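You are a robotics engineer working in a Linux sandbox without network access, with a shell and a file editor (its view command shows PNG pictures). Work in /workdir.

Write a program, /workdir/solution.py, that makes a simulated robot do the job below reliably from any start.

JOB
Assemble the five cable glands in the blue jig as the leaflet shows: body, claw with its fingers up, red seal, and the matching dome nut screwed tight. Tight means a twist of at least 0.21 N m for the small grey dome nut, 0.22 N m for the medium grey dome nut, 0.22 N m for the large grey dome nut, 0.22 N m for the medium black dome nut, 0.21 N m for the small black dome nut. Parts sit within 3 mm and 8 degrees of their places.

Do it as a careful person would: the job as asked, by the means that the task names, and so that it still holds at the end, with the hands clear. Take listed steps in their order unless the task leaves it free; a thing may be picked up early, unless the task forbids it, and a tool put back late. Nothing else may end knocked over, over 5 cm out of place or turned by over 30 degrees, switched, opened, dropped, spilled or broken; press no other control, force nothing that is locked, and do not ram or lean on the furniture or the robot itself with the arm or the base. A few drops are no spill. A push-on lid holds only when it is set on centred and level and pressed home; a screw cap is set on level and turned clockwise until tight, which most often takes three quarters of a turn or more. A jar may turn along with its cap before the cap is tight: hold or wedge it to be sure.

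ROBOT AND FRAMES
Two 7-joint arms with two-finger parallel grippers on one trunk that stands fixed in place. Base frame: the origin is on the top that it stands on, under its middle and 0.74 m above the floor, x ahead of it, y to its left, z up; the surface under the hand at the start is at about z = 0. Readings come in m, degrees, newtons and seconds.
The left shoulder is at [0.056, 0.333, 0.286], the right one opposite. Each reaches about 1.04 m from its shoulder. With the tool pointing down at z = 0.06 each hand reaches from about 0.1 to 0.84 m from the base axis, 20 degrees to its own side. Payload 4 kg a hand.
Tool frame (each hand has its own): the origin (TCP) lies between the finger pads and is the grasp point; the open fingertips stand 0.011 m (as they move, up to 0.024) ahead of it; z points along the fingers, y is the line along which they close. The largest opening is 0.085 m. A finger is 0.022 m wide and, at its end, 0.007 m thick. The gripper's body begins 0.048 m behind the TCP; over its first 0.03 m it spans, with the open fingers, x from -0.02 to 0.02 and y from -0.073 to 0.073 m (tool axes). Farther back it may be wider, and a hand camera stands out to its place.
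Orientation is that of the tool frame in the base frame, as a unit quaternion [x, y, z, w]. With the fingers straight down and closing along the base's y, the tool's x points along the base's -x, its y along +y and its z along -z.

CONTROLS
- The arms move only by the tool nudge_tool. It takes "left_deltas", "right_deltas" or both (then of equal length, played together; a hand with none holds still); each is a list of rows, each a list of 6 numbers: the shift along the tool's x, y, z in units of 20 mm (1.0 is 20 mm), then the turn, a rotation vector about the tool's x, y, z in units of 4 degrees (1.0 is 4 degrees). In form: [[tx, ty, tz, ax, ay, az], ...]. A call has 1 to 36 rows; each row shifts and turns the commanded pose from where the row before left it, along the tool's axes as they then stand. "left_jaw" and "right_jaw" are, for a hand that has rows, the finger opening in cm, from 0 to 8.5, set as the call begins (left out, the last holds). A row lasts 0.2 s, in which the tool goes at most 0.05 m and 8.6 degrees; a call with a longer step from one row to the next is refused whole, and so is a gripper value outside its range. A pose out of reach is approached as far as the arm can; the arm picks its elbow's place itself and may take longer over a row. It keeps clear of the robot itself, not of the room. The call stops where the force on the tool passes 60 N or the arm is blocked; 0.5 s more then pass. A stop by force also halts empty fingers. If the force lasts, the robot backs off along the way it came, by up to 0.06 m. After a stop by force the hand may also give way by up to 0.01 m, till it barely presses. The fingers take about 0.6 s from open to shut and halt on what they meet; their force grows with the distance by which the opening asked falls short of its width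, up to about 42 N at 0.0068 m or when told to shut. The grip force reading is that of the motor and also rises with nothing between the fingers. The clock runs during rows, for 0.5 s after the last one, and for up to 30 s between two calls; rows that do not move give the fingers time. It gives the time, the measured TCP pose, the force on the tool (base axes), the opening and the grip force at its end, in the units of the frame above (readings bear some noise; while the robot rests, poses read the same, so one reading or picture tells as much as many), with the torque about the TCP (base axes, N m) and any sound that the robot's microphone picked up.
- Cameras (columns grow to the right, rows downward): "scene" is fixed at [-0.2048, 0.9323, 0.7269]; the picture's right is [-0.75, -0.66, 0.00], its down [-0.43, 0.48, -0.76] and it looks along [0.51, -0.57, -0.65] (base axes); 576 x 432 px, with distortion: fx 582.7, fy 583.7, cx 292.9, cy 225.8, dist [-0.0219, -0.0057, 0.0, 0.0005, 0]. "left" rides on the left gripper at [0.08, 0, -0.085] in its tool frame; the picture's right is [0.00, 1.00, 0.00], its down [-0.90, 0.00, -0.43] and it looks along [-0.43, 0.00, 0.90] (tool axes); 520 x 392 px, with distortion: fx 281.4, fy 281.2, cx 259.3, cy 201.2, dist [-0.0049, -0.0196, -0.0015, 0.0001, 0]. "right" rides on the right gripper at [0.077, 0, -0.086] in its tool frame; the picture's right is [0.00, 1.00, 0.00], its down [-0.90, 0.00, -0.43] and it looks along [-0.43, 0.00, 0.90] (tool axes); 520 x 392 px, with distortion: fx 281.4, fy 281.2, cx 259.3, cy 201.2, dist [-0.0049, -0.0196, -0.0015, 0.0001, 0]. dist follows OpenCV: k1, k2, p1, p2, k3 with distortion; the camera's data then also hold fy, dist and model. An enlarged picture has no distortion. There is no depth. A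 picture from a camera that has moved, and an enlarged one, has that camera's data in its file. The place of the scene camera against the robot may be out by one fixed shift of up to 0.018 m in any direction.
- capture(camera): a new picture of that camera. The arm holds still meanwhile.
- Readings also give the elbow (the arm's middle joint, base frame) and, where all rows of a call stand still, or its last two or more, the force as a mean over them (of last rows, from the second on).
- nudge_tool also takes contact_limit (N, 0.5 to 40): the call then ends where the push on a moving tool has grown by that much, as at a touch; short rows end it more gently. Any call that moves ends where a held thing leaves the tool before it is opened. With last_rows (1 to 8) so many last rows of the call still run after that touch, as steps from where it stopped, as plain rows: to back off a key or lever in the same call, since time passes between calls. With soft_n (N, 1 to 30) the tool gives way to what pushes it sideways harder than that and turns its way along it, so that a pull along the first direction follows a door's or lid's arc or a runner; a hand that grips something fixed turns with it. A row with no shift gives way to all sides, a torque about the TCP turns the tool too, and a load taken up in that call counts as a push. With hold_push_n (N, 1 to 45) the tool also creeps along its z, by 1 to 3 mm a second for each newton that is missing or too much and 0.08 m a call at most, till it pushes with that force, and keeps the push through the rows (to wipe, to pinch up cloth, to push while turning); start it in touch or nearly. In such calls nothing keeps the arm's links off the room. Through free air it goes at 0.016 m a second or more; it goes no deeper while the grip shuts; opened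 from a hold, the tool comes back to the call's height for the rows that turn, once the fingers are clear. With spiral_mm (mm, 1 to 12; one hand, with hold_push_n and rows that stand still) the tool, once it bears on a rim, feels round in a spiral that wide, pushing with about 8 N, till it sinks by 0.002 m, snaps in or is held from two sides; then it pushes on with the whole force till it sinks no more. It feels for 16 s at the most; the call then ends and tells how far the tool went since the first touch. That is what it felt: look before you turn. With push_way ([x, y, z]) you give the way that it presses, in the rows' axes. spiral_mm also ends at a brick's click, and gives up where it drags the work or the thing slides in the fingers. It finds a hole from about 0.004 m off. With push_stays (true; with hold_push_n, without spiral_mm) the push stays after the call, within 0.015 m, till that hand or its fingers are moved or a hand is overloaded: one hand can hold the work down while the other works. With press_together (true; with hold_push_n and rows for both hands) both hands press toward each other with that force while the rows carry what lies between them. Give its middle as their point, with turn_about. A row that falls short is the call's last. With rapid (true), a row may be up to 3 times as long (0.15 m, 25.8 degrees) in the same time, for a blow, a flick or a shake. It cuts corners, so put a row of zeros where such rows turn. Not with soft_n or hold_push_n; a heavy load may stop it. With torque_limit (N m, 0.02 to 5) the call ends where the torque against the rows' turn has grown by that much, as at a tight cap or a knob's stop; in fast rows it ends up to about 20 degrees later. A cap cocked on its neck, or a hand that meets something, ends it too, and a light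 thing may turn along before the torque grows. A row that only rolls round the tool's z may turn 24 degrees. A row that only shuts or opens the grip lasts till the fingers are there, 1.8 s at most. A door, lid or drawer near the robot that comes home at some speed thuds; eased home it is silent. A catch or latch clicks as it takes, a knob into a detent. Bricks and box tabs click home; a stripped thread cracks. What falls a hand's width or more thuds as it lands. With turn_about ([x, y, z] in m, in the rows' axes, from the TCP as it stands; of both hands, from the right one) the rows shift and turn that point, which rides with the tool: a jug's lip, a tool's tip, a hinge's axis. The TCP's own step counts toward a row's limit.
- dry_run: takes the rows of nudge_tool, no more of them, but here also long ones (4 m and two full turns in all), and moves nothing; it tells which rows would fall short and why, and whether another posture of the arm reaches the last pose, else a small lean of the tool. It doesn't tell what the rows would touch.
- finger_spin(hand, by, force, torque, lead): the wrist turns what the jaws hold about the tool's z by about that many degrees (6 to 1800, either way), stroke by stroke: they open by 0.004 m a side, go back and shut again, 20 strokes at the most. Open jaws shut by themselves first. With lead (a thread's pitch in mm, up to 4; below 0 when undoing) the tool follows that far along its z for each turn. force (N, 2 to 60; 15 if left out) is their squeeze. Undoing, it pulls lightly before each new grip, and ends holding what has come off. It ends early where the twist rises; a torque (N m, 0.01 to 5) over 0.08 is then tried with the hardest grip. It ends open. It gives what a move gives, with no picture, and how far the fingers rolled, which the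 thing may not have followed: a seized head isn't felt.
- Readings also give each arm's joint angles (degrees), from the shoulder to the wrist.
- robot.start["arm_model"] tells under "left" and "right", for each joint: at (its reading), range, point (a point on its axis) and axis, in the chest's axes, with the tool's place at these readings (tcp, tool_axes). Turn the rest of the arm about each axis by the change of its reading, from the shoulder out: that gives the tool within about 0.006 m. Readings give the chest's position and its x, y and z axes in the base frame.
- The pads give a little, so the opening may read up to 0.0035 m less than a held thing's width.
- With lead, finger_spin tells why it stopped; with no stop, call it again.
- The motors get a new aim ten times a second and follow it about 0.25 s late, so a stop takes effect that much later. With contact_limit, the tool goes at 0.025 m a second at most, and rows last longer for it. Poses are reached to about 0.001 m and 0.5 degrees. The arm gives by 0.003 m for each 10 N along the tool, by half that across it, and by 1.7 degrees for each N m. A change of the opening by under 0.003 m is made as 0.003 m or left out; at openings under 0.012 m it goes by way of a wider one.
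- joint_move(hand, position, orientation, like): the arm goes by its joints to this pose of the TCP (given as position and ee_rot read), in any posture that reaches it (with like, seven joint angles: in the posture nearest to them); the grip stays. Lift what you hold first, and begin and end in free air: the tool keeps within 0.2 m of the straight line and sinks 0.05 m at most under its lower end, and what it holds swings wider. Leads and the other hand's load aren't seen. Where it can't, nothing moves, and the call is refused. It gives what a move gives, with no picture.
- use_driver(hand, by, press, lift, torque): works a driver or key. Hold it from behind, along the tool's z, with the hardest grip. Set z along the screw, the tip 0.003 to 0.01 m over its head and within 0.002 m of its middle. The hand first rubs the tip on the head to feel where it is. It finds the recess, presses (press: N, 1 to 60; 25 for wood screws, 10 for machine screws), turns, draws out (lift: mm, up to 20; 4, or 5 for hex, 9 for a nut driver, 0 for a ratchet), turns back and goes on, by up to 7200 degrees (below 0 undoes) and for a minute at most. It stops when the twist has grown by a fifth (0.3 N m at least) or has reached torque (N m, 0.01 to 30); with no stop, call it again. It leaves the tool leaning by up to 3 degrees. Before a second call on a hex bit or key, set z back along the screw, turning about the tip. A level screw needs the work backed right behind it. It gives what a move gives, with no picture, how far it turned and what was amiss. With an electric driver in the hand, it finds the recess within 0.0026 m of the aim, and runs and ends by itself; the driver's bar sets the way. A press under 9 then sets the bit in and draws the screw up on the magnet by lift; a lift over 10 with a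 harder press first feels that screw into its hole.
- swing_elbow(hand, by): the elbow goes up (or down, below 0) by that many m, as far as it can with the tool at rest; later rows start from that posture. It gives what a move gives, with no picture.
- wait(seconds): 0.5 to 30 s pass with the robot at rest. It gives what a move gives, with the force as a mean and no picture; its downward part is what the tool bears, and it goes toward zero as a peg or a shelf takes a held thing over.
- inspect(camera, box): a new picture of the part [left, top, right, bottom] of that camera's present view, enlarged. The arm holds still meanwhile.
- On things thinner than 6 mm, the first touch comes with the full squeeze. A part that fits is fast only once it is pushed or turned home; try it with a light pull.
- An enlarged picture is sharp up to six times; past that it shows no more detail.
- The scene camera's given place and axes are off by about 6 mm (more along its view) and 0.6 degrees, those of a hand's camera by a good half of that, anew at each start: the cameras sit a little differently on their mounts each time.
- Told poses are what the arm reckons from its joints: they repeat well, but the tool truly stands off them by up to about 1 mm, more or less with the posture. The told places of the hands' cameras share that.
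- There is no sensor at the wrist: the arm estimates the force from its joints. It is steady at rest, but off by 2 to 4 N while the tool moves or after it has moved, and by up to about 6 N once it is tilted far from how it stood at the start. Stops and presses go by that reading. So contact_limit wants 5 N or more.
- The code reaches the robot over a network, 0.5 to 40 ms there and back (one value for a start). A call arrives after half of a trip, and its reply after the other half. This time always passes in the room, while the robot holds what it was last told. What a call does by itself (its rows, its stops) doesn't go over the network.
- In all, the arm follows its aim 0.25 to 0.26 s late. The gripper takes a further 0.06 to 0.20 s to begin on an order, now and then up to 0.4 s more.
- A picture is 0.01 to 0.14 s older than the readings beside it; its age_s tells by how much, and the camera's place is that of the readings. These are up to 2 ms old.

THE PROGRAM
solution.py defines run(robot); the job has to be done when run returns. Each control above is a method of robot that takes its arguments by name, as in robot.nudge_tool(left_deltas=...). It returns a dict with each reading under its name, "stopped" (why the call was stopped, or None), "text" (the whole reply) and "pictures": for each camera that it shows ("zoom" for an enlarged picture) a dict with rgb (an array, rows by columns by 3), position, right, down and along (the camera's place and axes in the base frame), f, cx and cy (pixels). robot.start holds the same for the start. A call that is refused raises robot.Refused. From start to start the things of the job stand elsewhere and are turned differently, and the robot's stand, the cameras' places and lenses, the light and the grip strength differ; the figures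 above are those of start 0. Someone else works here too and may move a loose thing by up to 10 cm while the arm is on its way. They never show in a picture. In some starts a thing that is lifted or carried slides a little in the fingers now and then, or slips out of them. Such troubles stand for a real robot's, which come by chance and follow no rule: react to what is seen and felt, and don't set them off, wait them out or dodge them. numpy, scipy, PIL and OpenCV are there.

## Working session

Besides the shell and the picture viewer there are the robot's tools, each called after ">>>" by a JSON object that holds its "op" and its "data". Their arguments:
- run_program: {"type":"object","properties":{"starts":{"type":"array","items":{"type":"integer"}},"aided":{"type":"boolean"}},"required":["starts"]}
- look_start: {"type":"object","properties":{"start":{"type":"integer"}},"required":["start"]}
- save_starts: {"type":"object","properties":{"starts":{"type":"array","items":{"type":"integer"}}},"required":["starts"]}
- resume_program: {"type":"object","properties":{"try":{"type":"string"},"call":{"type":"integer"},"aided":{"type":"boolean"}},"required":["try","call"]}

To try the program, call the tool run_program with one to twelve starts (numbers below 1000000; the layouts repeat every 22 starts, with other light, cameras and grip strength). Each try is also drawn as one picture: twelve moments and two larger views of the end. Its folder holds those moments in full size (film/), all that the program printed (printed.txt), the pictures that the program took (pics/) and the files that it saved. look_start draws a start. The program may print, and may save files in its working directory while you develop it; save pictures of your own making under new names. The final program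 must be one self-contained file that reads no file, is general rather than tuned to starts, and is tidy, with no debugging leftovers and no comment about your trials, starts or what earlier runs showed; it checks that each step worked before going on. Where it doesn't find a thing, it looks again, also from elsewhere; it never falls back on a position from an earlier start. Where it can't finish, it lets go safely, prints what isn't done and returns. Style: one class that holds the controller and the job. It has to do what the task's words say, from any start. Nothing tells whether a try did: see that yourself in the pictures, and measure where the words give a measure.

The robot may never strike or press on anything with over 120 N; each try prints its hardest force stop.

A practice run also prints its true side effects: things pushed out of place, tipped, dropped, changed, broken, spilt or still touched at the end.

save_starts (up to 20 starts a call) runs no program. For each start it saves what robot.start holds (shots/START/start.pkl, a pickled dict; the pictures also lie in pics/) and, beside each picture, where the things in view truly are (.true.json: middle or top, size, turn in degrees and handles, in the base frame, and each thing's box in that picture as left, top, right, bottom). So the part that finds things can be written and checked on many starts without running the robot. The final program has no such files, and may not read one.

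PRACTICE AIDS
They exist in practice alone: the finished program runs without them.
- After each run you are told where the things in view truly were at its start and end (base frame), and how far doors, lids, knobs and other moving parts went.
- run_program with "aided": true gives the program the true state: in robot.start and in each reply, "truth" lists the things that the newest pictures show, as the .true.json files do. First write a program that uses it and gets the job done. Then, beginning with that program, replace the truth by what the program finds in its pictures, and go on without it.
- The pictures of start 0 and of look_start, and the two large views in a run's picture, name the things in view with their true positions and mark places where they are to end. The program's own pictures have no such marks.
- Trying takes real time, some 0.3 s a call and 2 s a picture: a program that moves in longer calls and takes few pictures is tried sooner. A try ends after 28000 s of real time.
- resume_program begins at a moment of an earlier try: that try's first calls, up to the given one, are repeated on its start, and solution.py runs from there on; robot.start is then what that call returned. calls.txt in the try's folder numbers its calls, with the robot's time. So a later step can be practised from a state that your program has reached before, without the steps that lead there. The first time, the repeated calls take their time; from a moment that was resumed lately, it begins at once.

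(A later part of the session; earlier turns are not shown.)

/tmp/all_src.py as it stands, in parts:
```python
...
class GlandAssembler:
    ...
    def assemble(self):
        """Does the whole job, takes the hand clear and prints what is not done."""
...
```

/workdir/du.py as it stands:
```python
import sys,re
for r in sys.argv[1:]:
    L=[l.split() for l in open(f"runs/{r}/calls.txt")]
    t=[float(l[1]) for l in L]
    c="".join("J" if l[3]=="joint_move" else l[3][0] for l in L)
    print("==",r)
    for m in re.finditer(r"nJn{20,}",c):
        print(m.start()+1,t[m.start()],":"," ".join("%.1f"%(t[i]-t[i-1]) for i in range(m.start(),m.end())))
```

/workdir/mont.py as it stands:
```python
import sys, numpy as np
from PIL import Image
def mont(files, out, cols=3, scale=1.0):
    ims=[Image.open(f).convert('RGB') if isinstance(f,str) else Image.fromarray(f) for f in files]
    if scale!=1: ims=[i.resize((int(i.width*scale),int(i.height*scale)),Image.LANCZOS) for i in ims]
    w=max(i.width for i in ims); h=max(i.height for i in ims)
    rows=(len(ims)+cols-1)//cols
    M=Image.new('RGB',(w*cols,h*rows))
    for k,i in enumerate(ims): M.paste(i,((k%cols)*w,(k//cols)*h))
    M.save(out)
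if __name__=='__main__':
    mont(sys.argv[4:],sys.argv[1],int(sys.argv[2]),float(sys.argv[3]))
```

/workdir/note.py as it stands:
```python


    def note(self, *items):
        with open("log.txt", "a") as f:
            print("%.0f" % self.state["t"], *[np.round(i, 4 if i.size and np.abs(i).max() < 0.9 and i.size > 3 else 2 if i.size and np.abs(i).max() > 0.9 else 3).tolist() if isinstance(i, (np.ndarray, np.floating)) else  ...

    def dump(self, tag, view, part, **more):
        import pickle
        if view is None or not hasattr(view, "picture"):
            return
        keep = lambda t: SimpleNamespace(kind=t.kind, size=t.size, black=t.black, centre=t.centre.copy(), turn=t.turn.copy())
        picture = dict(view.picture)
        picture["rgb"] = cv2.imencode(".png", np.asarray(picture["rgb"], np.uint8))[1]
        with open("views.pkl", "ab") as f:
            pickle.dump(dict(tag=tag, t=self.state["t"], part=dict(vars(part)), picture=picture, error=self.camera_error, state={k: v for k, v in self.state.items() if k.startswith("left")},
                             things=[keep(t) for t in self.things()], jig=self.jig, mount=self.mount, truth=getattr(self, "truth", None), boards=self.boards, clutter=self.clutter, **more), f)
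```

```bash
cd /workdir; python3 - <<'E'
from PIL import Image
def m(run,names,out):
    ims=[Image.open(f'runs/{run}/pics/{n}_zoom.png').convert('RGB').resize((400,300)) for n in names]
    W=Image.new('RGB',(1600,300*((len(ims)+3)//4)))
    for i,im in enumerate(ims): W.paste(im,(400*(i%4),300*(i//4)))
    W.save(out)
m('038_start100',['112','115','119','123','133','136','140','142'],'/tmp/a.png')
m('038_start101',['429','432','434','437','439','441','446','449'],'/tmp/b.png')
E
```

```text
(no output)
```

View /tmp/a.png

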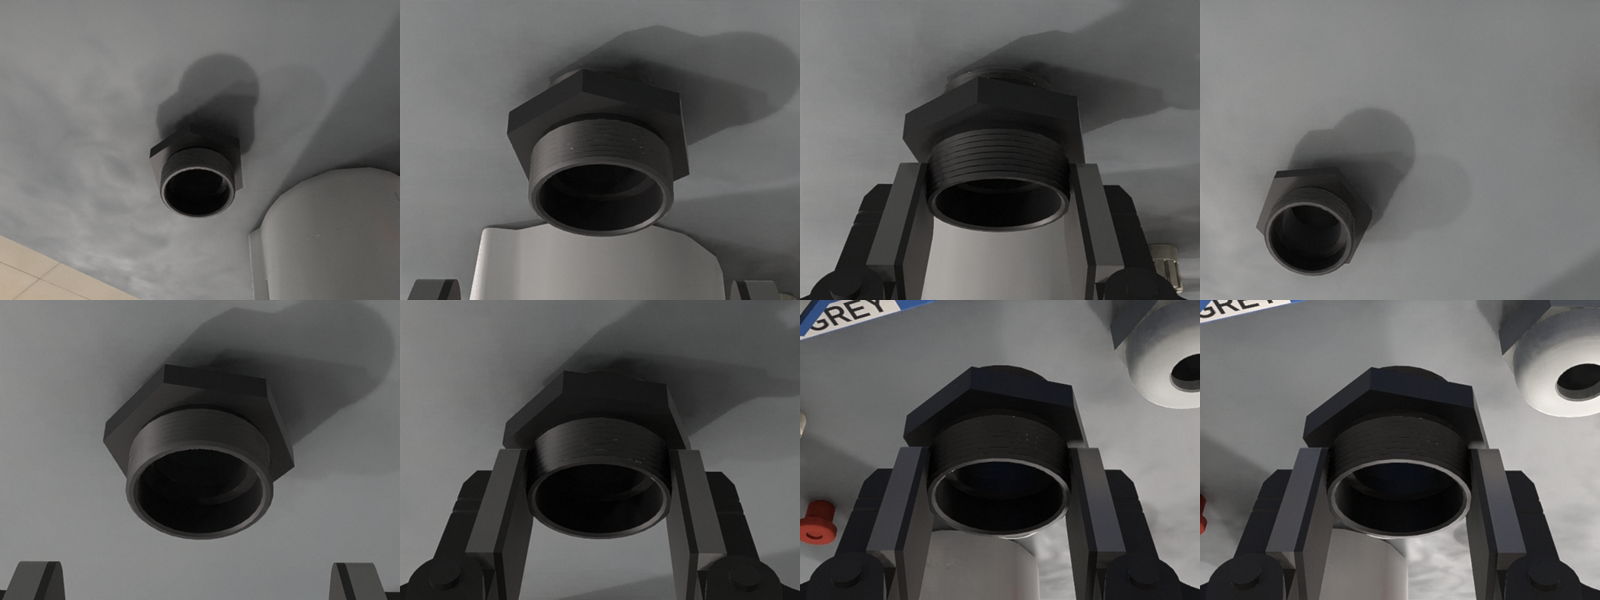

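View /tmp/b.png

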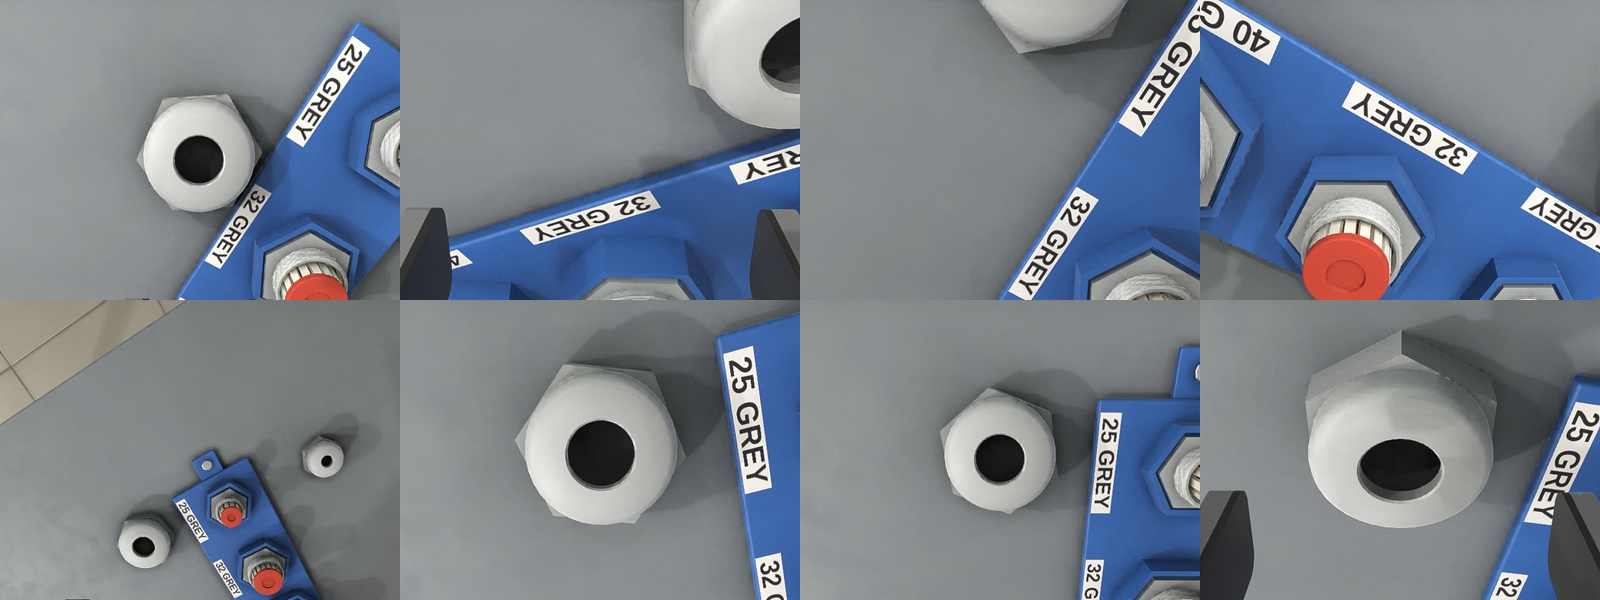

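```bash
cd /workdir; cat > solution.py <<'E'
def run(robot):
    s = robot.start
    print(s.get("stopped"), s.get("left_position"), s.get("left_contact_force"), s.get("left_joint angles"))
    print(s["text"][:600])
E
```

```text
(no output)
```

>>> {"op": "resume_program", "data": {"try": "038_start100", "call": 103}}

```text
start 100: the program ran to its end; ended at 132 s after 0 calls; force stops 0; side effects: none; picture: runs/040_start100/film.png
truly, at the start (base frame, m): small grey gland body middle [0.146, 0.267, 0.015], turned -94.0 degrees; small claw middle [0.209, 0.345, 0.009], turned -43.0 degrees; small seal middle [0.145, 0.367, 0.008], turned -93.0 degrees; medium grey gland body middle [0.43, 0.471, 0.015], turned -166.0 degrees; medium claw middle [0.206, 0.505, 0.009], turned -153.0 degrees; medium seal middle [0.342, 0.074, 0.008], turned 178.0 degrees; large grey gland body middle [0.388, 0.295, 0.015], turned -65.0 degrees; large claw middle [0.32, 0.565, 0.009], turned -52.0 degrees; large seal middle [0.208, 0.066, 0.008], turned 121.0 degrees; medium black gland body middle [0.039, 0.429, 0.015], turned 23.0 degrees; medium claw middle [0.44, 0.539, 0.009], turned 81.0 degrees; medium seal middle [0.06, 0.232, 0.008], turned -38.0 degrees; small black gland body middle [0.136, 0.023, 0.015], turned -73.0 degrees; small claw middle [0.132, 0.327, 0.009], turned -153.0 degrees; small seal middle [0.451, 0.062, 0.008], turned 12.0 degrees; small grey dome nut middle [0.51, 0.552, 0.012], turned 24.0 degrees
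truly, at the end (base frame, m): small grey gland body middle [0.146, 0.267, 0.015], turned -94.0 degrees; small claw middle [0.209, 0.345, 0.009], turned -43.0 degrees; small seal middle [0.145, 0.367, 0.008], turned -93.0 degrees; medium grey gland body middle [0.292, 0.372, 0.021], turned -150.0 degrees; medium claw middle [0.206, 0.505, 0.009], turned -153.0 degrees; medium seal middle [0.342, 0.074, 0.008], turned 178.0 degrees; large grey gland body middle [0.292, 0.295, 0.021], turned -91.0 degrees; large claw middle [0.32, 0.565, 0.009], turned -52.0 degrees; large seal middle [0.208, 0.066, 0.008], turned 121.0 degrees; medium claw middle [0.44, 0.539, 0.009], turned 81.0 degrees; medium seal middle [0.06, 0.232, 0.008], turned -38.0 degrees; small black gland body middle [0.136, 0.023, 0.015], turned -73.0 degrees; small claw middle [0.132, 0.327, 0.009], turned -153.0 degrees; small seal middle [0.451, 0.062, 0.008], turned 12.0 degrees; small grey dome nut middle [0.51, 0.552, 0.012], turned 24.0 degrees; medium grey dome nut middle [0.205, 0.185, 0.012], turned 44.0 degrees
stopped in row 6 (left hand): the held thing left the tool; the commanded pose is now the measured one [0.1142, 0.5356, 0.0929] [1.8, 2.0, 0.8] [-82.5, 32.8, -5.6, 120.5, 0.4, 57.1, -5.6]
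t: 132.0
left_position: [0.1142, 0.5356, 0.0929]
left_ee_rot: [0.727, 0.635, -0.197, 0.172]
left_contact_force: [1.8, 2.0, 0.8]
left_ft_torque: [-0.42, 0.18, -0.16]
left_grip_width: 0.0288
left_gripper_force: 0.0
left_joint angles: [-82.5, 32.8, -5.6, 120.5, 0.4, 57.1, -5.6]
left_elbow: [0.084, 0.5561, 0.6401]
right_position: [0.3695, -0.3305, 0.3496]
right_ee_rot: [0.707, 0.708, 0.001, 0.001]
right_contact_force: [0.2, 3.3, 0.6]
right_ft_torque: [-0.42, 0.17, 0.07]
right_grip_width: 0.0851
right_gripper_force: 0.0
right_joint angles: [4.6, -0.3, 4.9, 99.0, 0.1, 81.2, 90.4]
right_elbow: [0.058
```

```bash
cd /workdir; cat > solution.py <<'E'
def run(robot):
    s = robot.start
    print(s.get("stopped"), s.get("left_position"), s.get("left_contact_force"), s.get("left_joint angles"))
E
cat > seq.py <<'E'
import sys,re
for r in sys.argv[1:]:
    L=[l.split() for l in open(f"runs/{r}/calls.txt")]
    c="".join("J" if l[3]=="joint_move" else l[3][0] for l in L)
    print("==",r,len(c))
    for i in range(0,len(c),100): print(i+1,c[i:i+100])
E
python3 seq.py 038_start100 038_start101; python3 du.py 038_start100 038_start101 | cut -c1-420
```

```text
== 038_start100 832
1 wcJJciiiJiiiJiiiJiiiJiiiJiiiJicJicJicJicJicJicJicJicJicJiJninninniinnninniJiJninninniinnninniJiJninn
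101 innJiJiJiJninninniniinnninniJiJninninnininnJiJninninniinnninniJiJninninniinnninniJiJninninniinnninni
201 JiJninninniinnninniJiJninninniinnninniJiJninninniinnninniJiJninninniinnninniJiJninninnininnJiJninnin
301 niinnninniJiJninninnininnnJiJninninniinnninniJiJninninniinnninniJiJninninniinnninniJiJninninnininnnJ
401 iJninninniinnninniJiJninninniinnninninJnnnnnnnnnnnnnnnnnnnnnnnnnnnnnnnnnnnnnnnnnnnnnnnnnnnnnnnnnnnnn
501 nnnnnnnnnniJiJninninniinnninninJnnnnnnnnnnnnnnnnnnnnnnnnnnnnnnnnnnnnnnnnnnnnnnnnnnnnnnnnnnnnnnnnnnnn
601 nnniJiJninninniinnninninJnnnnnnnnnnnnnnnnnnnnnnnnnnnnnnnnnnnnnnnnnnnniJiJnninninniinnninninJnnnnnnnn
701 nnnnnnnnnnnnnnnnnnnnnnnnnnnnnnnnnnnnnnniJiJninninJiJiJiJninninniinnninninJnnnnnnnnnnnnnnnnnnnnnnnnnn
801 nnnnnnnnnnnnnnnnnnnniJiJiJiJiJin
== 038_start101 829
1 wcJJciiiJiiiJiiiJiiiJiiiJiiiJicJicJicJicJicJicJicJicJicJiJninninniinnninniJiJninninniinnninniJiJninn
101 inniinnninniJiJninninniinnninniJiJninninniinnninniJiJninninniinnninniJiJninninniinnninniJiJninninnii
201 nnninniJiJninninniinnninniJiJninninniinnninniJiJninninnininnJiJninninniinnninniJiJninninniinnninniJi
301 JninninnininnJiJninninniinnninniJiJninninnininnJiJninninniinnninniJiJninninniinnninniJiJniJiJiJiJiJi
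401 JiJninninniinnninninJnnnnnnnnnnnnnnnnnnnnnnnnnnnnnnnnnnnnnnnnnnnnnnnnnnnnnnnnnnnnnnnnnnnnnnniJiJninn
501 inniinnninninJnnnnnnnnnnnnnnnnnnnnnnnnnnnnnnnnnnnnnnnnnnnnnniJiJninninniinnninninJnnnnnnnnnnnnnnnnnn
601 nnnnnnnnnnnnnnnnnnnnnnnnnnnnnnnnnnnnnnnnnnnnnnnnnnnnnniJiJninninniinnninninJnnnnnnnnnnnnnnnnnnnnnnnn
701 nnnnnnnnnnnnnnnnnnnnnnnnniJiJninninniinnninninJnnnnnnnnnnnnnnnnnnnnnnnnnnnnnnnnnnnnnnnnnnnnnnnnnnnnn
801 nnnnnnnnnnnnnnnnniJiJiJiJiJin
== 038_start100
438 576.9 : 1.3 2.5 0.8 1.9 1.3 3.7 1.4 3.7 0.8 1.1 3.7 1.6 3.7 0.8 1.1 3.7 0.9 3.9 0.7 1.2 3.5 0.9 3.7 0.8 1.1 3.6 1.1 3.7 0.8 0.9 3.7 1.0 3.7 0.7 1.2 3.7 1.1 3.8 0.7 1.1 3.6 0.9 3.7 0.8 1.1 3.7 1.2 3.7 0.8 1.1 3.8 1.2 3.7 0.7 1.2 3.7 1.1 3.8 0.7 1.1 3.8 0.9 3.7 0.8 1.1 1.9 0.9 0.7 1.2 1.0 0.9 0.7 1.1
531 737.3 : 1.2 3.1 0.7 1.9 0.8 1.6 4.1 1.5 3.8 0.7 1.7 5.7 1.1 3.8 1.1 3.7 1.2 3.7 0.7 1.2 3.5 1.1 3.8 0.7 1.1 3.8 1.1 3.7 0.8 1.8 3.7 1.1 3.9 0.7 1.5 3.7 1.1 3.8 0.7 1.6 4.3 0.9 3.8 0.7 1.1 3.8 0.9 3.7 0.8 1.6 3.7 1.0 3.7 0.7 1.2 3.7 1.1 3.8 0.7 1.6 3.8 1.1 3.9 0.7 1.1 1.7 1.1 0.8 0.9 1.1 0.9 0.7 1.2
624 903.8 : 1.2 6.6 0.7 1.9 1.1 6.0 1.1 2.8 0.8 0.9 2.9 1.0 2.8 1.1 2.9 1.2 2.7 1.2 2.9 1.1 2.9 1.3 3.0 0.9 2.8 0.9 2.9 1.4 2.7 1.7 2.9 0.9 2.7 1.2 5.1 1.1 2.7 1.2 1.6 1.1 0.8 0.9 1.0 0.9 0.8 1.1
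691 1017.2 : 1.4 2.8 0.7 2.0 0.9 5.1 1.4 2.8 0.7 1.2 3.0 1.1 2.8 1.0 3.4 0.9 2.8 1.0 2.9 0.9 2.8 0.7 1.0 2.9 0.9 2.8 0.8 0.9 2.9 1.4 2.8 1.1 3.3 0.9 2.8 0.7 1.2 5.1 1.3 2.8 0.9 2.1 1.0 0.7 1.1 1.0 0.9 0.8 1.1
773 1156.7 : 1.5 7.1 0.7 2.0 0.9 6.4 1.3 2.9 0.7 1.1 3.0 1.1 2.9 1.2 2.9 0.9 2.9 1.1 3.0 0.9 3.0 1.1 2.9 1.0 2.8 1.2 2.9 1.1 2.9 0.7 1.2 2.9 0.9 2.9 1.1 5.4 0.9 2.9 0.7 1.1 2.1 1.0 0.7 1.1 1.3 0.9 0.7 1.1
== 038_start101
420 556.1 : 1.5 1.9 0.7 2.0 0.7 1.6 4.1 1.3 3.7 0.7 1.6 3.7 1.3 3.7 0.8 1.6 3.7 0.9 3.7 0.7 1.7 3.5 1.3 3.7 0.7 1.6 3.7 1.2 3.7 0.7 1.5 3.9 0.9 3.8 1.6 3.5 1.1 3.7 0.7 1.1 3.8 1.3 3.7 0.7 1.6 3.8 1.3 3.7 0.7 1.5 3.7 1.1 3.7 0.8 1.6 4.5 1.3 3.7 0.7 1.7 3.9 1.7 3.7 0.7 1.6 1.6 0.9 0.7 1.6 1.0 1.1 0.7 1.1
513 723.8 : 1.1 4.4 0.7 1.9 1.5 5.5 1.3 2.8 0.7 1.6 4.9 1.0 2.8 1.6 3.0 1.1 2.7 1.6 3.2 0.9 2.7 1.7 2.9 0.9 2.7 1.6 3.5 1.1 2.8 1.6 2.9 1.1 2.8 1.6 5.1 1.1 2.8 0.7 1.6 1.9 0.9 0.8 0.7 1.5 1.1 1.1 0.7 1.2
581 837.4 : 1.2 2.0 0.7 1.9 1.4 4.5 1.3 3.7 0.7 1.0 3.7 1.4 3.7 0.7 0.9 5.2 0.9 3.7 0.7 1.7 5.4 1.3 3.7 0.7 1.6 3.7 0.9 3.8 0.7 1.4 3.7 0.9 3.7 0.7 1.6 4.6 0.9 3.7 0.7 1.6 3.8 1.1 3.7 0.8 1.4 4.9 1.2 3.6 0.8 1.6 4.5 1.3 3.7 0.7 1.6 3.8 0.9 3.7 0.7 1.6 4.1 1.4 3.7 0.7 1.6 1.7 0.9 0.7 0.7 1.6 1.1 1.1 0.7 1.1
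675 1008.6 : 1.5 3.6 0.7 1.9 1.6 5.1 1.4 2.9 0.7 1.4 3.7 1.1 2.9 1.6 3.3 1.2 2.8 0.8 1.6 2.9 1.5 2.9 1.6 2.9 1.0 2.9 1.6 2.9 1.5 2.9 0.7 1.6 3.2 1.1 2.9 0.7 1.6 5.1 1.3 2.9 0.7 1.6 1.9 0.9 0.7 0.7 1.6 1.0 1.0 0.7 1.1
746 1125.9 : 0.9 2.0 0.7 1.9 1.5 4.0 1.3 3.8 0.7 1.6 3.7 1.1 3.8 0.7 1.7 4.0 0.9 3.7 0.7 1.6 3.9 1.1 3.7 0.7 1.6 3.6 0.9 3.7 0.7 1.6 3.5 0.9 3.7 1.6 4.1 1.4 3.7 0.7 1.4 4.7 1.0 3.7 0.7 1.4 3.5 1.5 3.7 0.8 1.4 4.7 0.9 3.7 0.7 1.6 4.7 1.0 3.7 0.7 1.4 3.7 0.9 3.8 0.7 1.6 2.6 0.9 0.8 1.6 0.9 1.0 0.7 1.1
```

```bash
cd /workdir; grep -H "STOP" runs/0{2[4-9],3[0-9]}_start*/printed.txt | grep -v "left the tool" | sed 's/runs\///; s/\/printed.txt//' | cut -c1-260 | grep -i -E "force|block" | grep -v -i "grown\|touch" | head -30; echo; grep -h "  turn" runs/03[2-9]_start*/printed.txt | python3 -c "
import sys,re,numpy as np
F=[]
for l in sys.stdin:
    m=re.findall(r'\[([^\]]*)\]',l)
    f=np.array([float(x) for x in m[1].replace(',',' ').split()]); F.append((np.linalg.norm(f),l.strip()[:170]))
F.sort(reverse=True); print(len(F)); 
for f in F[:12]: print('%.0f'%f[0],f[1])
print(np.percentile([f[0] for f in F],[50,90,99]))
"
```

```text
0Traceback (most recent call last):
  File "<string>", line 9, in <module>
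    print(np.percentile([f[0] for f in F],[50,90,99]))
          ~~~~~~~~~~~~~^^^^^^^^^^^^^^^^^^^^^^^^^^^^^^
    return _quantile_unchecked(
        a, q, axis, out, overwrite_input, method, keepdims, weights)
    return _ureduce(a,
                    func=_quantile_ureduce_func,
    ...<5 lines>...
                    overwrite_input=overwrite_input,
                    method=method)
    r = func(a, **kwargs)
    result = _quantile(arr,
                       quantiles=q,
    ...<2 lines>...
                       out=out,
                       weights=wgt)
    slices_having_nans = np.isnan(arr[-1, ...])
                                  ~~~^^^^^^^^^
IndexError: index -1 is out of bounds for axis 0 with size 0
```

```bash
cd /workdir; ls runs/039_start100; cat tr.sh; sed -n 1,40p dev.py
```

```text
calls.txt
film
film.png
log.txt
pics
printed.txt
solution.py
views.pkl
#!/bin/sh
# usage: tr.sh run from to
awk -v a=$2 -v b=$3 '$1+0>=a && $1+0<=b' runs/$1/log.txt | grep -E "${4:-DROP|MISLAID|RECOVERED|GAVE|STEP|pinned|rescue|seated| grip|set down|close|STOP|REFUSED}" | sed 's/np.float64//g; s/stopped in row//' | cut -c1-${5:-150}
import glob, json, re, os, sys
import numpy as np
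from PIL import Image
open('/tmp/all_src.py','w').write(''.join(open(f).read() for f in sorted(glob.glob('/workdir/src/[a-f]_*.py')))); exec(compile(open('/tmp/all_src.py').read(), '/tmp/all_src.py', 'exec'))
def loadpic(f):
    p=json.load(open(f.replace('.png','.json'))); p['rgb']=np.array(Image.open(f).convert('RGB')); return p
def truth(s):
    out=[]
    for f in glob.glob(f'/workdir/shots/{s%22}/pics/*.true.json'):
        for t in json.load(open(f))['things']:
            n=t['name']
            if not any(k in n for k in ('gland body','claw','seal','dome nut')): continue
            kind='body' if 'body' in n else 'claw' if 'claw' in n else 'seal' if 'seal' in n else 'nut'
            c=np.array(t['centre'][:2])
            if any(np.linalg.norm(c-o.xy)<0.005 for o in out): continue
            out.append(SimpleNamespace(kind=kind,size=['small','medium','large'].index(n.split()[0]),black='black' in n,xy=c,yaw=t['yaw']))
    return out
def overlay(view, pts, s=2, gain=1.0):
    im=cv2.resize(np.clip(view.rgb*gain,0,255).astype('u1'),None,fx=s,fy=s,interpolation=cv2.INTER_CUBIC)
    cols=[(0,255,0),(255,255,0),(0,255,255),(255,0,255),(255,128,0)]
    for i,C in enumerate(pts):
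        for u in (project(view,C)+0.5)*s-0.5:
            if np.all(np.abs(u)<5000): cv2.circle(im,(int(round(u[0])),int(round(u[1]))),1,cols[i%5],-1)
    return im
def model_points(view,kind,size,c,turn,step=0.001,slits=False):
    return c+contour(kind,size,turn.T@(view.eye-c),step,slits)[0]@turn.T
from mont import mont
```

```bash
cd /workdir; grep -H "STOP" runs/0{2[0-9],3[0-9]}_start*/log.txt | grep -v "left the tool" | sed 's/runs\///; s/\/log.txt//; s/np.float64//g' | cut -c1-250 | grep -i -E "force|block" | grep -v -i "grown\|touch" | head -20; echo; grep -H "  turn" runs/03[2-9]_start*/log.txt | python3 -c "
import sys,re,numpy as np
F=[]
for l in sys.stdin:
    m=re.findall(r'\[([^\]]*)\]',l)
    f=np.array([float(x) for x in m[1].replace(',',' ').split()]); F.append((np.linalg.norm(f),l.strip()[5:190]))
F.sort(reverse=True); print(len(F)); 
for f in F[:14]: print('%.0f'%f[0],f[1])
print(np.percentile([f[0] for f in F],[50,90,99]))
"
```

```text
034_start1003:810   STOP stopped in row 19 (left hand): the force on the tool passed its limit at 60 N (the readings are from after the stop); the commanded pose is now the measured one [-0.1, -2.9, 0.5] [0.624, 0.066, 0.35]

1460
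11 032_start74/log.txt:747   turn 239 w 0.0 z -0.1 [-0.15, 1.33] [0.7, 8.7, 5.9] 0.07 None
10 033_start84/log.txt:938   turn 180 w 0.3 z 0.7 [0.123, -0.211] [3.7, -2.5, 9.4] 0.31 None
10 032_start75/log.txt:749   turn 120 w 0.0 z -0.3 [-0.22, -0.96] [-4.7, -4.2, 8.2] 0.07 None
10 032_start74/log.txt:577   turn 240 w 0.1 z -0.2 [-0.34, 1.43] [3.0, 6.5, 7.4] 0.01 None
10 032_start76/log.txt:812   turn 240 w 0.1 z -0.3 [1.21, 1.14] [2.7, 7.5, 6.4] 0.11 None
10 032_start76/log.txt:834   turn 480 w 0.1 z 0.6 [0.93, 1.35] [-1.0, 9.8, -2.7] 0.03 None
10 039_start101/log.txt:798   turn 240 w 0.0 z -0.1 [-0.254, 0.004] [1.0, 6.8, 6.6] 0.0 None
9 032_start77/log.txt:1128   turn 180 w 0.2 z 0.6 [-1.01, -0.13] [-2.1, -0.1, 9.2] -0.26 None
9 032_start74/log.txt:969   turn 1261 w 0.0 z 0.6 [0.12, 1.59] [-0.5, 9.3, 1.2] -0.07 None
9 039_start101/log.txt:678   turn 180 w 0.0 z -0.1 [-0.275, 0.219] [-3.1, 2.5, 8.4] -0.02 None
9 033_start95/log.txt:852   turn 240 w 0.0 z 0.2 [-0.61, -1.63] [-2.6, -6.6, 6.0] 0.03 None
9 032_start79/log.txt:514   turn 240 w 0.4 z -0.8 [-1.26, -0.03] [-4.9, 1.8, 7.5] 0.01 None
9 033_start95/log.txt:897   turn 720 w 0.4 z 0.5 [-0.6, -1.52] [-2.7, -8.1, 2.7] 0.06 None
9 033_start87/log.txt:642   turn 180 w 0.0 z 0.3 [-0.271, -0.248] [-4.2, -1.4, 7.4] 0.29 None
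[3.57910603 6.2783753  8.54710042]
```

>>> {"op": "resume_program", "data": {"try": "038_start100", "call": 117}}

```text
start 100: the program ran to its end; ended at 166 s after 0 calls; force stops 0; side effects: none; picture: runs/041_start100/film.png
truly, at the start (base frame, m): small grey gland body middle [0.146, 0.267, 0.015], turned -94.0 degrees; small claw middle [0.209, 0.345, 0.009], turned -43.0 degrees; small seal middle [0.145, 0.367, 0.008], turned -93.0 degrees; medium grey gland body middle [0.43, 0.471, 0.015], turned -166.0 degrees; medium claw middle [0.206, 0.505, 0.009], turned -153.0 degrees; medium seal middle [0.342, 0.074, 0.008], turned 178.0 degrees; large grey gland body middle [0.388, 0.295, 0.015], turned -65.0 degrees; large claw middle [0.32, 0.565, 0.009], turned -52.0 degrees; large seal middle [0.208, 0.066, 0.008], turned 121.0 degrees; medium black gland body middle [0.039, 0.429, 0.015], turned 23.0 degrees; medium claw middle [0.44, 0.539, 0.009], turned 81.0 degrees; medium seal middle [0.06, 0.232, 0.008], turned -38.0 degrees; small black gland body middle [0.136, 0.023, 0.015], turned -73.0 degrees; small claw middle [0.132, 0.327, 0.009], turned -153.0 degrees; small seal middle [0.451, 0.062, 0.008], turned 12.0 degrees; small grey dome nut middle [0.51, 0.552, 0.012], turned 24.0 degrees
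truly, at the end (base frame, m): small grey gland body middle [0.146, 0.267, 0.015], turned -94.0 degrees; small claw middle [0.209, 0.345, 0.009], turned -43.0 degrees; small seal middle [0.145, 0.367, 0.008], turned -93.0 degrees; medium grey gland body middle [0.292, 0.372, 0.021], turned -150.0 degrees; medium claw middle [0.206, 0.505, 0.009], turned -153.0 degrees; medium seal middle [0.342, 0.074, 0.008], turned 178.0 degrees; large grey gland body middle [0.292, 0.295, 0.021], turned -91.0 degrees; large claw middle [0.32, 0.565, 0.009], turned -52.0 degrees; large seal middle [0.208, 0.066, 0.008], turned 121.0 degrees; medium black gland body middle [0.064, 0.576, 0.015], turned -42.0 degrees; medium claw middle [0.44, 0.539, 0.009], turned 81.0 degrees; medium seal middle [0.06, 0.232, 0.008], turned -38.0 degrees; small black gland body middle [0.136, 0.023, 0.015], turned -73.0 degrees; small claw middle [0.132, 0.327, 0.009], turned -153.0 degrees; small seal middle [0.451, 0.062, 0.008], turned 12.0 degrees; medium grey dome nut middle [0.205, 0.185, 0.012], turned 44.0 degrees
None [0.2396, 0.238, 0.0914] [2.5, 1.4, -0.4] [-3.2, 30.4, -37.1, 129.6, 18.5, 47.3, -28.5]
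```

>>> {"op": "resume_program", "data": {"try": "038_start101", "call": 493}}

```text
start 101: the program ran to its end; ended at 703 s after 0 calls; force stops 0; side effects: none; picture: runs/042_start101/film.png
truly, at the start (base frame, m): small grey gland body middle [0.311, 0.233, 0.015], turned -30.0 degrees; small claw middle [0.208, 0.682, 0.009], turned -83.0 degrees; small seal middle [0.077, 0.255, 0.008], turned -78.0 degrees; medium grey gland body middle [0.297, 0.665, 0.015], turned 3.0 degrees; medium claw middle [0.374, 0.686, 0.009], turned -173.0 degrees; medium seal middle [0.09, 0.539, 0.008], turned -37.0 degrees; large grey gland body middle [0.333, 0.433, 0.015], turned -89.0 degrees; large claw middle [0.035, 0.711, 0.009], turned -87.0 degrees; large seal middle [0.184, 0.239, 0.008], turned 33.0 degrees; medium black gland body middle [0.334, 0.529, 0.015], turned -91.0 degrees; medium claw middle [0.12, 0.625, 0.009], turned -71.0 degrees; medium seal middle [0.085, 0.407, 0.008], turned 173.0 degrees; small black gland body middle [0.374, 0.24, 0.015], turned -94.0 degrees; small claw middle [-0.013, 0.44, 0.009], turned 79.0 degrees; small seal middle [0.096, 0.13, 0.008], turned 46.0 degrees; small grey dome nut middle [0.341, 0.595, 0.012], turned 101.0 degrees
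truly, at the end (base frame, m): small grey gland body middle [0.242, 0.599, 0.021], turned 30.0 degrees; small claw middle [0.242, 0.599, 0.035], turned -111.0 degrees; small seal middle [0.242, 0.292, 0.04], turned 102.0 degrees; medium grey gland body middle [0.242, 0.522, 0.021], turned -30.0 degrees; medium claw middle [0.242, 0.521, 0.035], turned -175.0 degrees; medium seal middle [0.242, 0.521, 0.04], turned -69.0 degrees; large grey gland body middle [0.242, 0.445, 0.021], turned -91.0 degrees; large claw middle [0.243, 0.445, 0.035], turned -156.0 degrees; large seal middle [0.243, 0.444, 0.04], turned 100.0 degrees; medium black gland body middle [0.242, 0.368, 0.021], turned -90.0 degrees; medium claw middle [0.242, 0.368, 0.035], turned -146.0 degrees; medium seal middle [0.243, 0.368, 0.04], turned 107.0 degrees; small black gland body middle [0.242, 0.291, 0.021], turned -89.0 degrees; small claw middle [0.242, 0.292, 0.035], turned -47.0 degrees; small grey dome nut middle [0.341, 0.595, 0.012], turned 101.0 degrees; medium grey dome nut middle [0.397, 0.347, 0.012], turned 127.0 degrees
None [0.2431, 0.4473, 0.0996] [1.6, 0.1, -1.7] [-35.1, 18.6, 5.5, 135.2, -10.0, 37.6, -12.1]
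```

```bash
cd /workdir; cp final_038.py solution.py; python3 - <<'E'
import difflib,re
def rd(r):
    L=[l.split() for l in open(f"runs/{r}/calls.txt")]
    t=[float(l[1]) for l in L]
    return [(int(l[0]),t[i],t[i]-(t[i-1] if i else 0),l[3][0] if l[3]!="joint_move" else "J") for i,l in enumerate(L)]
for s in (100,101):
  for run in ("038","039"):
    a=rd(f"{run}_start{s}")
    c="".join(x[3] for x in a)
    print("==",run,s)
    for m in re.finditer(r"JiJn+innin(n+i)+",c):
        print(m.start()+1," ".join(("J" if x[3]=="J" else "")+"%.1f"%x[2] if x[3]!="i" else "|" for x in a[m.start():m.end()]))
    print("end"," ".join(x[3]+"%.1f"%x[2] for x in a[-13:]))
E
```

```text
== 038 100
56 J4.5 | J2.2 1.1 | 3.1 1.1 | 1.3 1.7 |
75 J2.6 | J3.2 0.9 | 3.1 1.1 | 1.3 2.3 |
108 J14.7 | J8.3 1.1 | 3.0 1.5 | 1.2 4.1 | 1.2 |
129 J10.6 | J9.9 0.9 | 3.3 1.1 | 1.2 5.9 | 3.5 |
144 J4.6 | J2.0 0.9 | 3.1 1.3 | 1.3 2.3 |
163 J5.2 | J4.4 1.2 | 3.1 1.1 | 1.3 2.2 |
182 J4.4 | J3.0 1.0 | 3.0 0.9 | 1.2 3.0 |
201 J3.9 | J2.5 0.9 | 3.0 1.2 | 1.2 2.8 |
220 J3.1 | J3.3 0.9 | 3.0 1.2 | 1.2 2.8 |
239 J3.4 | J3.4 1.2 | 3.0 0.9 | 1.2 3.1 |
258 J4.1 | J5.2 1.3 | 3.0 0.9 | 1.2 3.0 |
277 J3.2 | J2.9 1.3 | 3.2 1.6 | 1.2 2.6 | 3.8 |
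292 J2.4 | J1.9 1.3 | 3.0 1.4 | 1.2 2.6 |
311 J2.0 | J2.2 1.0 | 3.4 0.9 | 1.2 5.8 | 3.7 |
327 J4.0 | J2.7 0.9 | 3.0 1.5 | 1.2 2.1 |
346 J3.3 | J2.2 0.9 | 3.0 1.1 | 1.2 3.9 |
365 J8.4 | J9.3 0.9 | 3.0 1.1 | 1.2 2.2 |
384 J2.2 | J2.6 0.9 | 3.4 1.2 | 1.2 4.2 | 3.8 |
400 J3.7 | J2.2 0.9 | 3.0 0.9 | 1.2 2.2 |
419 J1.6 | J3.1 1.1 | 3.1 1.1 | 1.2 2.4 |
512 J2.8 | J2.3 0.9 | 3.1 0.9 | 1.3 2.5 |
605 J1.7 | J2.8 0.7 | 3.0 1.2 | 1.2 2.2 |
671 J3.4 | J4.2 0.8 0.9 | 3.0 1.2 | 1.2 3.4 |
754 J6.4 | J6.5 0.9 | 3.0 1.1 | 1.3 2.7 |
end n1.1 i0.1 J4.6 i0.0 J1.5 i0.0 J1.6 i0.1 J1.9 i0.0 J1.6 i0.1 n1.4
== 039 100
56 J4.5 | J2.2 1.1 | 3.1 1.2 | 1.3 1.8 |
75 J2.4 | J3.2 0.9 | 3.1 1.1 | 1.3 2.5 |
94 J3.3 | J3.4 0.9 | 3.2 1.0 | 1.2 5.0 | 4.2 |
109 J2.7 | J1.9 1.3 | 3.1 1.1 | 1.3 2.7 |
128 J9.7 | J9.9 0.9 | 3.3 1.1 | 1.3 4.4 | 3.7 |
143 J4.2 | J2.7 1.1 | 3.1 0.9 | 1.3 2.4 |
162 J4.9 | J4.4 0.9 | 3.0 1.2 | 1.2 2.3 |
181 J4.4 | J2.9 0.9 | 3.0 1.2 | 1.2 3.0 |
214 J6.7 | J3.0 1.0 | 3.0 1.1 | 1.2 2.3 |
233 J3.0 | J3.2 0.9 | 3.0 0.9 | 1.4 2.7 |
252 J4.3 | J2.8 1.3 | 3.2 1.1 | 1.2 2.5 | 3.8 |
267 J2.9 | J3.1 1.2 | 2.9 1.7 | 1.3 3.2 |
286 J4.2 | J5.2 1.2 | 3.0 0.9 | 1.2 3.1 |
305 J3.9 | J2.0 1.2 | 3.0 0.9 | 1.2 2.6 |
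326 J9.0 | J9.2 0.9 | 3.0 1.4 | 1.3 1.3 |
345 J3.4 | J2.1 1.0 | 3.0 1.1 | 1.2 4.2 |
364 J2.1 | J2.3 1.0 | 3.4 1.1 | 1.3 5.6 | 3.8 |
380 J4.0 | J2.0 1.0 | 3.0 1.1 | 1.2 2.2 |
399 J2.3 | J2.5 1.0 | 3.4 0.9 | 1.2 4.4 | 4.1 |
415 J3.8 | J2.1 0.9 | 3.0 1.0 | 1.3 2.2 |
434 J1.7 | J3.1 1.3 | 3.0 1.2 | 1.2 2.5 |
526 J2.8 | J2.4 0.9 | 3.1 1.1 | 1.3 2.5 |
618 J2.0 | J3.0 0.7 | 3.0 1.2 | 1.2 2.2 |
684 J3.5 | J4.2 0.7 1.0 | 3.0 1.6 | 1.2 3.3 |
754 J3.2 | J3.3 0.7 | 3.0 1.2 | 1.2 2.8 |
end n1.1 i0.0 J4.2 i0.1 J1.5 i0.0 J1.7 i0.0 J1.9 i0.0 J1.7 i0.1 n1.4
== 038 101
56 J6.3 | J2.2 0.9 | 3.0 1.2 | 1.2 1.5 |
75 J2.3 | J2.3 0.9 | 3.1 1.4 | 1.3 2.1 |
94 J1.8 | J3.0 0.9 | 3.0 1.1 | 1.2 2.2 |
113 J2.8 | J2.6 0.9 | 3.0 1.1 | 1.2 3.4 |
132 J3.6 | J2.2 1.2 | 3.0 1.0 | 1.2 1.9 |
151 J5.8 | J2.9 1.1 | 2.9 1.6 | 1.1 3.4 |
170 J8.3 | J9.1 0.9 | 3.0 1.1 | 1.2 2.9 |
189 J2.5 | J2.1 0.9 | 2.9 1.0 | 1.1 2.7 |
208 J2.3 | J1.9 0.9 | 3.0 1.6 | 1.1 1.8 |
227 J1.9 | J2.3 1.2 | 3.0 1.1 | 1.2 3.1 |
246 J2.0 | J2.3 0.7 | 3.4 1.1 | 1.1 2.6 | 3.8 |
261 J2.5 | J2.3 1.2 | 3.0 0.9 | 1.2 3.3 |
280 J2.3 | J2.0 0.9 | 3.0 0.9 | 1.2 1.8 |
299 J6.0 | J2.6 1.2 | 3.4 0.9 | 1.1 6.8 | 3.8 |
314 J6.5 | J7.3 0.9 | 2.9 1.1 | 1.1 4.8 |
333 J7.7 | J9.2 0.9 | 3.2 1.3 | 1.2 2.5 | 3.7 |
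348 J2.1 | J2.0 1.2 | 3.0 0.9 | 1.1 4.4 |
367 J2.7 | J2.1 0.9 | 3.0 0.9 | 1.2 1.7 |
401 J13.7 | J2.3 0.7 | 3.0 1.0 | 1.2 2.9 |
494 J2.4 | J2.3 0.9 | 3.0 1.6 | 1.2 2.8 |
562 J2.5 | J2.2 0.7 | 3.0 1.6 | 1.3 1.5 |
656 J2.0 | J2.3 0.9 | 3.0 1.6 | 1.2 1.7 |
727 J4.0 | J2.8 0.7 | 3.0 1.4 | 1.2 2.1 |
end n1.1 i0.0 J3.4 i0.0 J1.4 i0.0 J1.4 i0.0 J1.7 i0.0 J1.7 i0.0 n1.4
== 039 101
56 J6.3 | J2.2 0.8 | 3.0 1.1 | 1.2 1.5 |
75 J2.3 | J2.3 0.9 | 3.1 1.4 | 1.2 2.2 |
94 J1.7 | J2.8 1.0 | 3.0 0.9 | 1.3 2.1 |
113 J2.9 | J2.5 0.9 | 3.0 1.0 | 1.2 3.3 |
132 J3.7 | J2.1 1.2 | 3.0 0.9 | 1.2 2.0 |
151 J5.8 | J2.8 0.9 | 3.0 1.6 | 1.2 3.3 |
170 J8.2 | J9.1 0.9 | 2.9 1.1 | 1.1 3.1 |
189 J2.5 | J1.9 1.0 | 2.9 1.1 | 1.2 2.4 |
208 J2.3 | J1.9 0.9 | 3.0 1.6 | 1.3 1.8 |
227 J1.8 | J2.3 1.2 | 3.0 1.1 | 1.2 2.9 |
246 J1.9 | J2.9 1.3 | 3.3 1.1 | 1.2 2.6 | 3.8 |
261 J2.5 | J2.2 1.2 | 3.0 1.1 | 1.2 3.3 |
280 J2.4 | J1.9 0.9 | 3.0 0.9 | 1.2 1.7 |
299 J7.8 | J8.2 1.3 | 3.0 1.0 | 1.1 4.8 |
318 J7.7 | J9.3 0.9 | 3.1 1.3 | 1.2 2.3 | 3.8 |
333 J2.1 | J2.1 1.2 | 3.0 1.1 | 1.2 4.1 |
352 J4.1 | J2.6 0.9 | 3.3 1.1 | 1.2 6.8 | 3.7 |
367 J4.3 | J2.3 0.9 | 2.9 1.2 | 1.2 1.7 |
386 J3.9 | J3.8 1.1 | 3.0 1.7 | 1.2 4.3 |
478 J2.4 | J2.3 1.1 | 3.0 1.6 | 1.3 2.8 |
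549 J2.5 | J2.3 0.7 | 3.0 1.7 | 1.2 1.5 |
640 J2.0 | J2.5 0.9 | 3.0 1.6 | 1.2 1.7 |
710 J3.1 | J2.8 0.7 | 3.0 1.6 | 1.2 2.4 |
end n1.2 i0.0 J3.4 i0.0 J1.5 i0.0 J1.3 i0.0 J1.6 i0.1 J1.7 i0.0 n1.5
```

```bash
cd /workdir; cat build.sh; tail -45 src/*z*.py 2>/dev/null; ls src
```

```text
#!/bin/sh
cd /workdir; cat src/[a-f]_*.py note.py ${1:-exp.py} > solution.py; python3 -c "import ast;ast.parse(open('solution.py').read())"
a_head.py
b_vis.py
c_find.py
d_arm.py
e_job.py
f_job.py
```

```bash
cd /workdir; cat note.py; echo ------; cat exp.py
```

```text
    def note(self, *items):
        with open("log.txt", "a") as f:
            print("%.0f" % self.state["t"], *[np.round(i, 4 if i.size and np.abs(i).max() < 0.9 and i.size > 3 else 2 if i.size and np.abs(i).max() > 0.9 else 3).tolist() if isinstance(i, (np.ndarray, np.floating)) else i for i in items], file=f)

    def dump(self, tag, view, part, **more):
        import pickle
        if view is None or not hasattr(view, "picture"):
            return
        keep = lambda t: SimpleNamespace(kind=t.kind, size=t.size, black=t.black, centre=t.centre.copy(), turn=t.turn.copy())
        picture = dict(view.picture)
        picture["rgb"] = cv2.imencode(".png", np.asarray(picture["rgb"], np.uint8))[1]
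        with open("views.pkl", "ab") as f:
            pickle.dump(dict(tag=tag, t=self.state["t"], part=dict(vars(part)), picture=picture, error=self.camera_error, state={k: v for k, v in self.state.items() if k.startswith("left")},
                             things=[keep(t) for t in self.things()], jig=self.jig, mount=self.mount, truth=getattr(self, "truth", None), boards=self.boards, clutter=self.clutter, **more), f)
------


class Spy:
    def __init__(self, robot):
        self.robot, self.truth = robot, None

    def __getattr__(self, name):
        return getattr(self.robot, name)

    def inspect(self, **k):
        r = self.robot.inspect(**k)
        self.truth = r.get("truth")
        return r


class Logged(GlandAssembler):
    truth = property(lambda self: self.robot.truth)


def run(robot):
    Logged(Spy(robot)).assemble()
```

```bash
cd /workdir; cat > exp_force.py <<'E'


class Spy:
    def __init__(self, robot):
        self.robot, self.last, self.count = robot, None, 0

    def __getattr__(self, name):
        control = getattr(self.robot, name)
        if name not in ("nudge_tool", "joint_move", "wait"):
            return control

        def call(**k):
            import traceback
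            r = control(**k)
            head = r["text"].split("\nt:")[0] if not r["text"].startswith("t:") else ""
            with open("heads.txt", "a") as f:
                print(r["t"], name, "/".join(s.name for s in traceback.extract_stack()[-7:-1]), head[:300].replace("\n", " "), r["left_contact_force"], r["left_position"], r["left_joint angles"], file=f)
                if "limit" in head or " 60 N" in r["text"]:
                    print("FORCE", k, "\nBEFORE", self.last, "\nAFTER", r["text"], file=f)
            self.last = r["text"]
            return r
        return call


class Logged(GlandAssembler):
    def dump(self, *a, **k):
        pass


def run(robot):
    Logged(Spy(robot)).assemble()
E
./build.sh exp_force.py; sed -n 1,60p mock.py | head -70
```

```text
"""Kinematic stand-in for the robot with vision replaced by the truth; only for catching logic errors."""
import sys, json, glob, time, os, traceback
import numpy as np
from types import SimpleNamespace as NS
from scipy.spatial.transform import Rotation as Rot
import dev
S={}; exec(compile(open('/workdir/solution.py').read(),'/workdir/solution.py','exec'),S); globals().update({k:v for k,v in S.items() if not k.startswith('__')})
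JIG=json.load(open('/workdir/jigs.json'))
def layout(s):
    J=np.r_[JIG[str(s)],0]; P=[NS(kind=t.kind,size=t.size,black=t.black,centre=np.r_[t.xy,0],turn=yawed(t.yaw)) for t in dev.truth(s)]
    if os.path.exists(f'/workdir/layouts/{s}.json'):
        P=[NS(kind=k,size=z,black=b,centre=np.r_[x,y,0],turn=yawed(a)) for k,z,b,x,y,a in json.load(open(f'/workdir/layouts/{s}.json'))]
    rng=np.random.default_rng(s)
    for kind in HEIGHT:
        need=[(z,b and kind in HEXAGONAL) for z,b,_ in POCKETS]
        for p in P:
            if p.kind==kind: need.remove((p.size,p.black))
        for z,b in need:
            while True:
                c=J+[rng.uniform(-0.25,0.16),rng.uniform(-0.28,0.28),0]
                if (abs(c-J)[0]>0.08 or abs(c-J)[1]>0.24) and all(np.linalg.norm(c-p.centre)>0.06 for p in P) and robot_gap(c[None])[0]>0.04: break
            P.append(NS(kind=kind,size=z,black=b,centre=c,turn=yawed(rng.uniform(0,60))))
    return J,P
class Robot:
    class Refused(Exception): pass
    def __init__(s,start):
        s.J,s.parts=layout(start); s.p=np.array([0.2067,0.7817,0.306]); s.R=facing(180); s.w=0.085; s.t=0; s.held=None; s.calls=0; s.pics=0; s.nut=None; s.start={}
    def reply(s,stopped=None):
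        s.calls+=1
        q,c=joints_for(s.p[None],s.R[None])
        return {'t':s.t,'left_position':s.p.tolist(),'left_ee_rot':Rot.from_matrix(s.R).as_quat().tolist(),'left_grip_width':s.w,'left_gripper_force':20,'left_joint angles':q[0].tolist(),'stopped':stopped,'left_contact_force':[0,0,0],'left_ft_torque':[0,0,0],'text':'','right_position':[0.37,-0.33,0.35]}
    def wait(s,seconds): s.t+=seconds; return s.reply()
    def pic(s):
        s.pics+=1; s.t+=0.3
        return dict(rgb=np.zeros((392,520,3),'u1')[:392,:520],position=s.p+s.R@[0.08,0,-0.085],right=s.R[:,1],down=s.R@[-0.903,0,-0.43],along=s.R@[-0.43,0,0.903],f=281.4,cx=259.3,cy=201.2)
    def capture(s,camera): return {'pictures':{'left':s.pic()}}
    def inspect(s,camera,box):
        assert 0<=box[0]<box[2]<=520 and 0<=box[1]<box[3]<=392, box
        p=s.pic(); k=520/(box[2]-box[0]); p.update(f=281.4*k,cx=(259.3-box[0])*k,cy=(201.2-box[1])*k); return {'pictures':{'zoom':p}}
    def sync(s):
        if s.held: s.held.centre,s.held.turn=s.p+s.R@s.g[0],s.R@s.g[1]
    def joint_move(s,hand,position,orientation,like):
        s.t+=2.5
        if hand=='left': s.p,s.R=np.array(position),Rot.from_quat(orientation).as_matrix(); s.sync(); assert np.isfinite(joints_for(s.p[None],s.R[None])[1][0]),'unreachable'
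        return s.reply()
    def nudge_tool(s,left_deltas,left_jaw=None,contact_limit=None,torque_limit=None,hold_push_n=None,spiral_mm=None,push_way=None):
        assert 1<=len(left_deltas)<=36; s.t+=0.5
        if left_jaw is not None:
            w=left_jaw/100; assert 0<=w<=0.085; s.t+=0.6
            if w>s.w:
                if s.held:
                    p=s.held; on=abs(p.centre-s.J)[0]<0.01 and abs(p.centre-s.J)[1]<0.17
                    p.centre=p.centre*[1,1,0]+UP*(SEAT[p.kind] if on else 0)
                s.held=None; s.w=w
            else:
                tip=s.p+s.R[:,2]*0.02; near=[p for p in s.parts if np.linalg.norm(p.centre+UP*(TIP[p.kind]+0.004)-tip)<0.016 and w<grip_width(p)]
                if near:
                    s.held=p=max(near,key=grip_width); s.w=grip_width(p); s.g=s.R.T@(p.centre-s.p),s.R.T@p.turn
                else: s.w=w
        for r in np.array(left_deltas):
```

```bash
cd /workdir; timeout 300 python3 mock.py 0 2>&1 | tail -3; rm -f heads.txt log.txt; tail -3 solution.py
```

```text
All five glands are assembled and tight.
0 placed 20 tight 5 t 1001 calls 514 pics 193 staged 1 cpu 11 []

def run(robot):
    Logged(Spy(robot)).assemble()
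```

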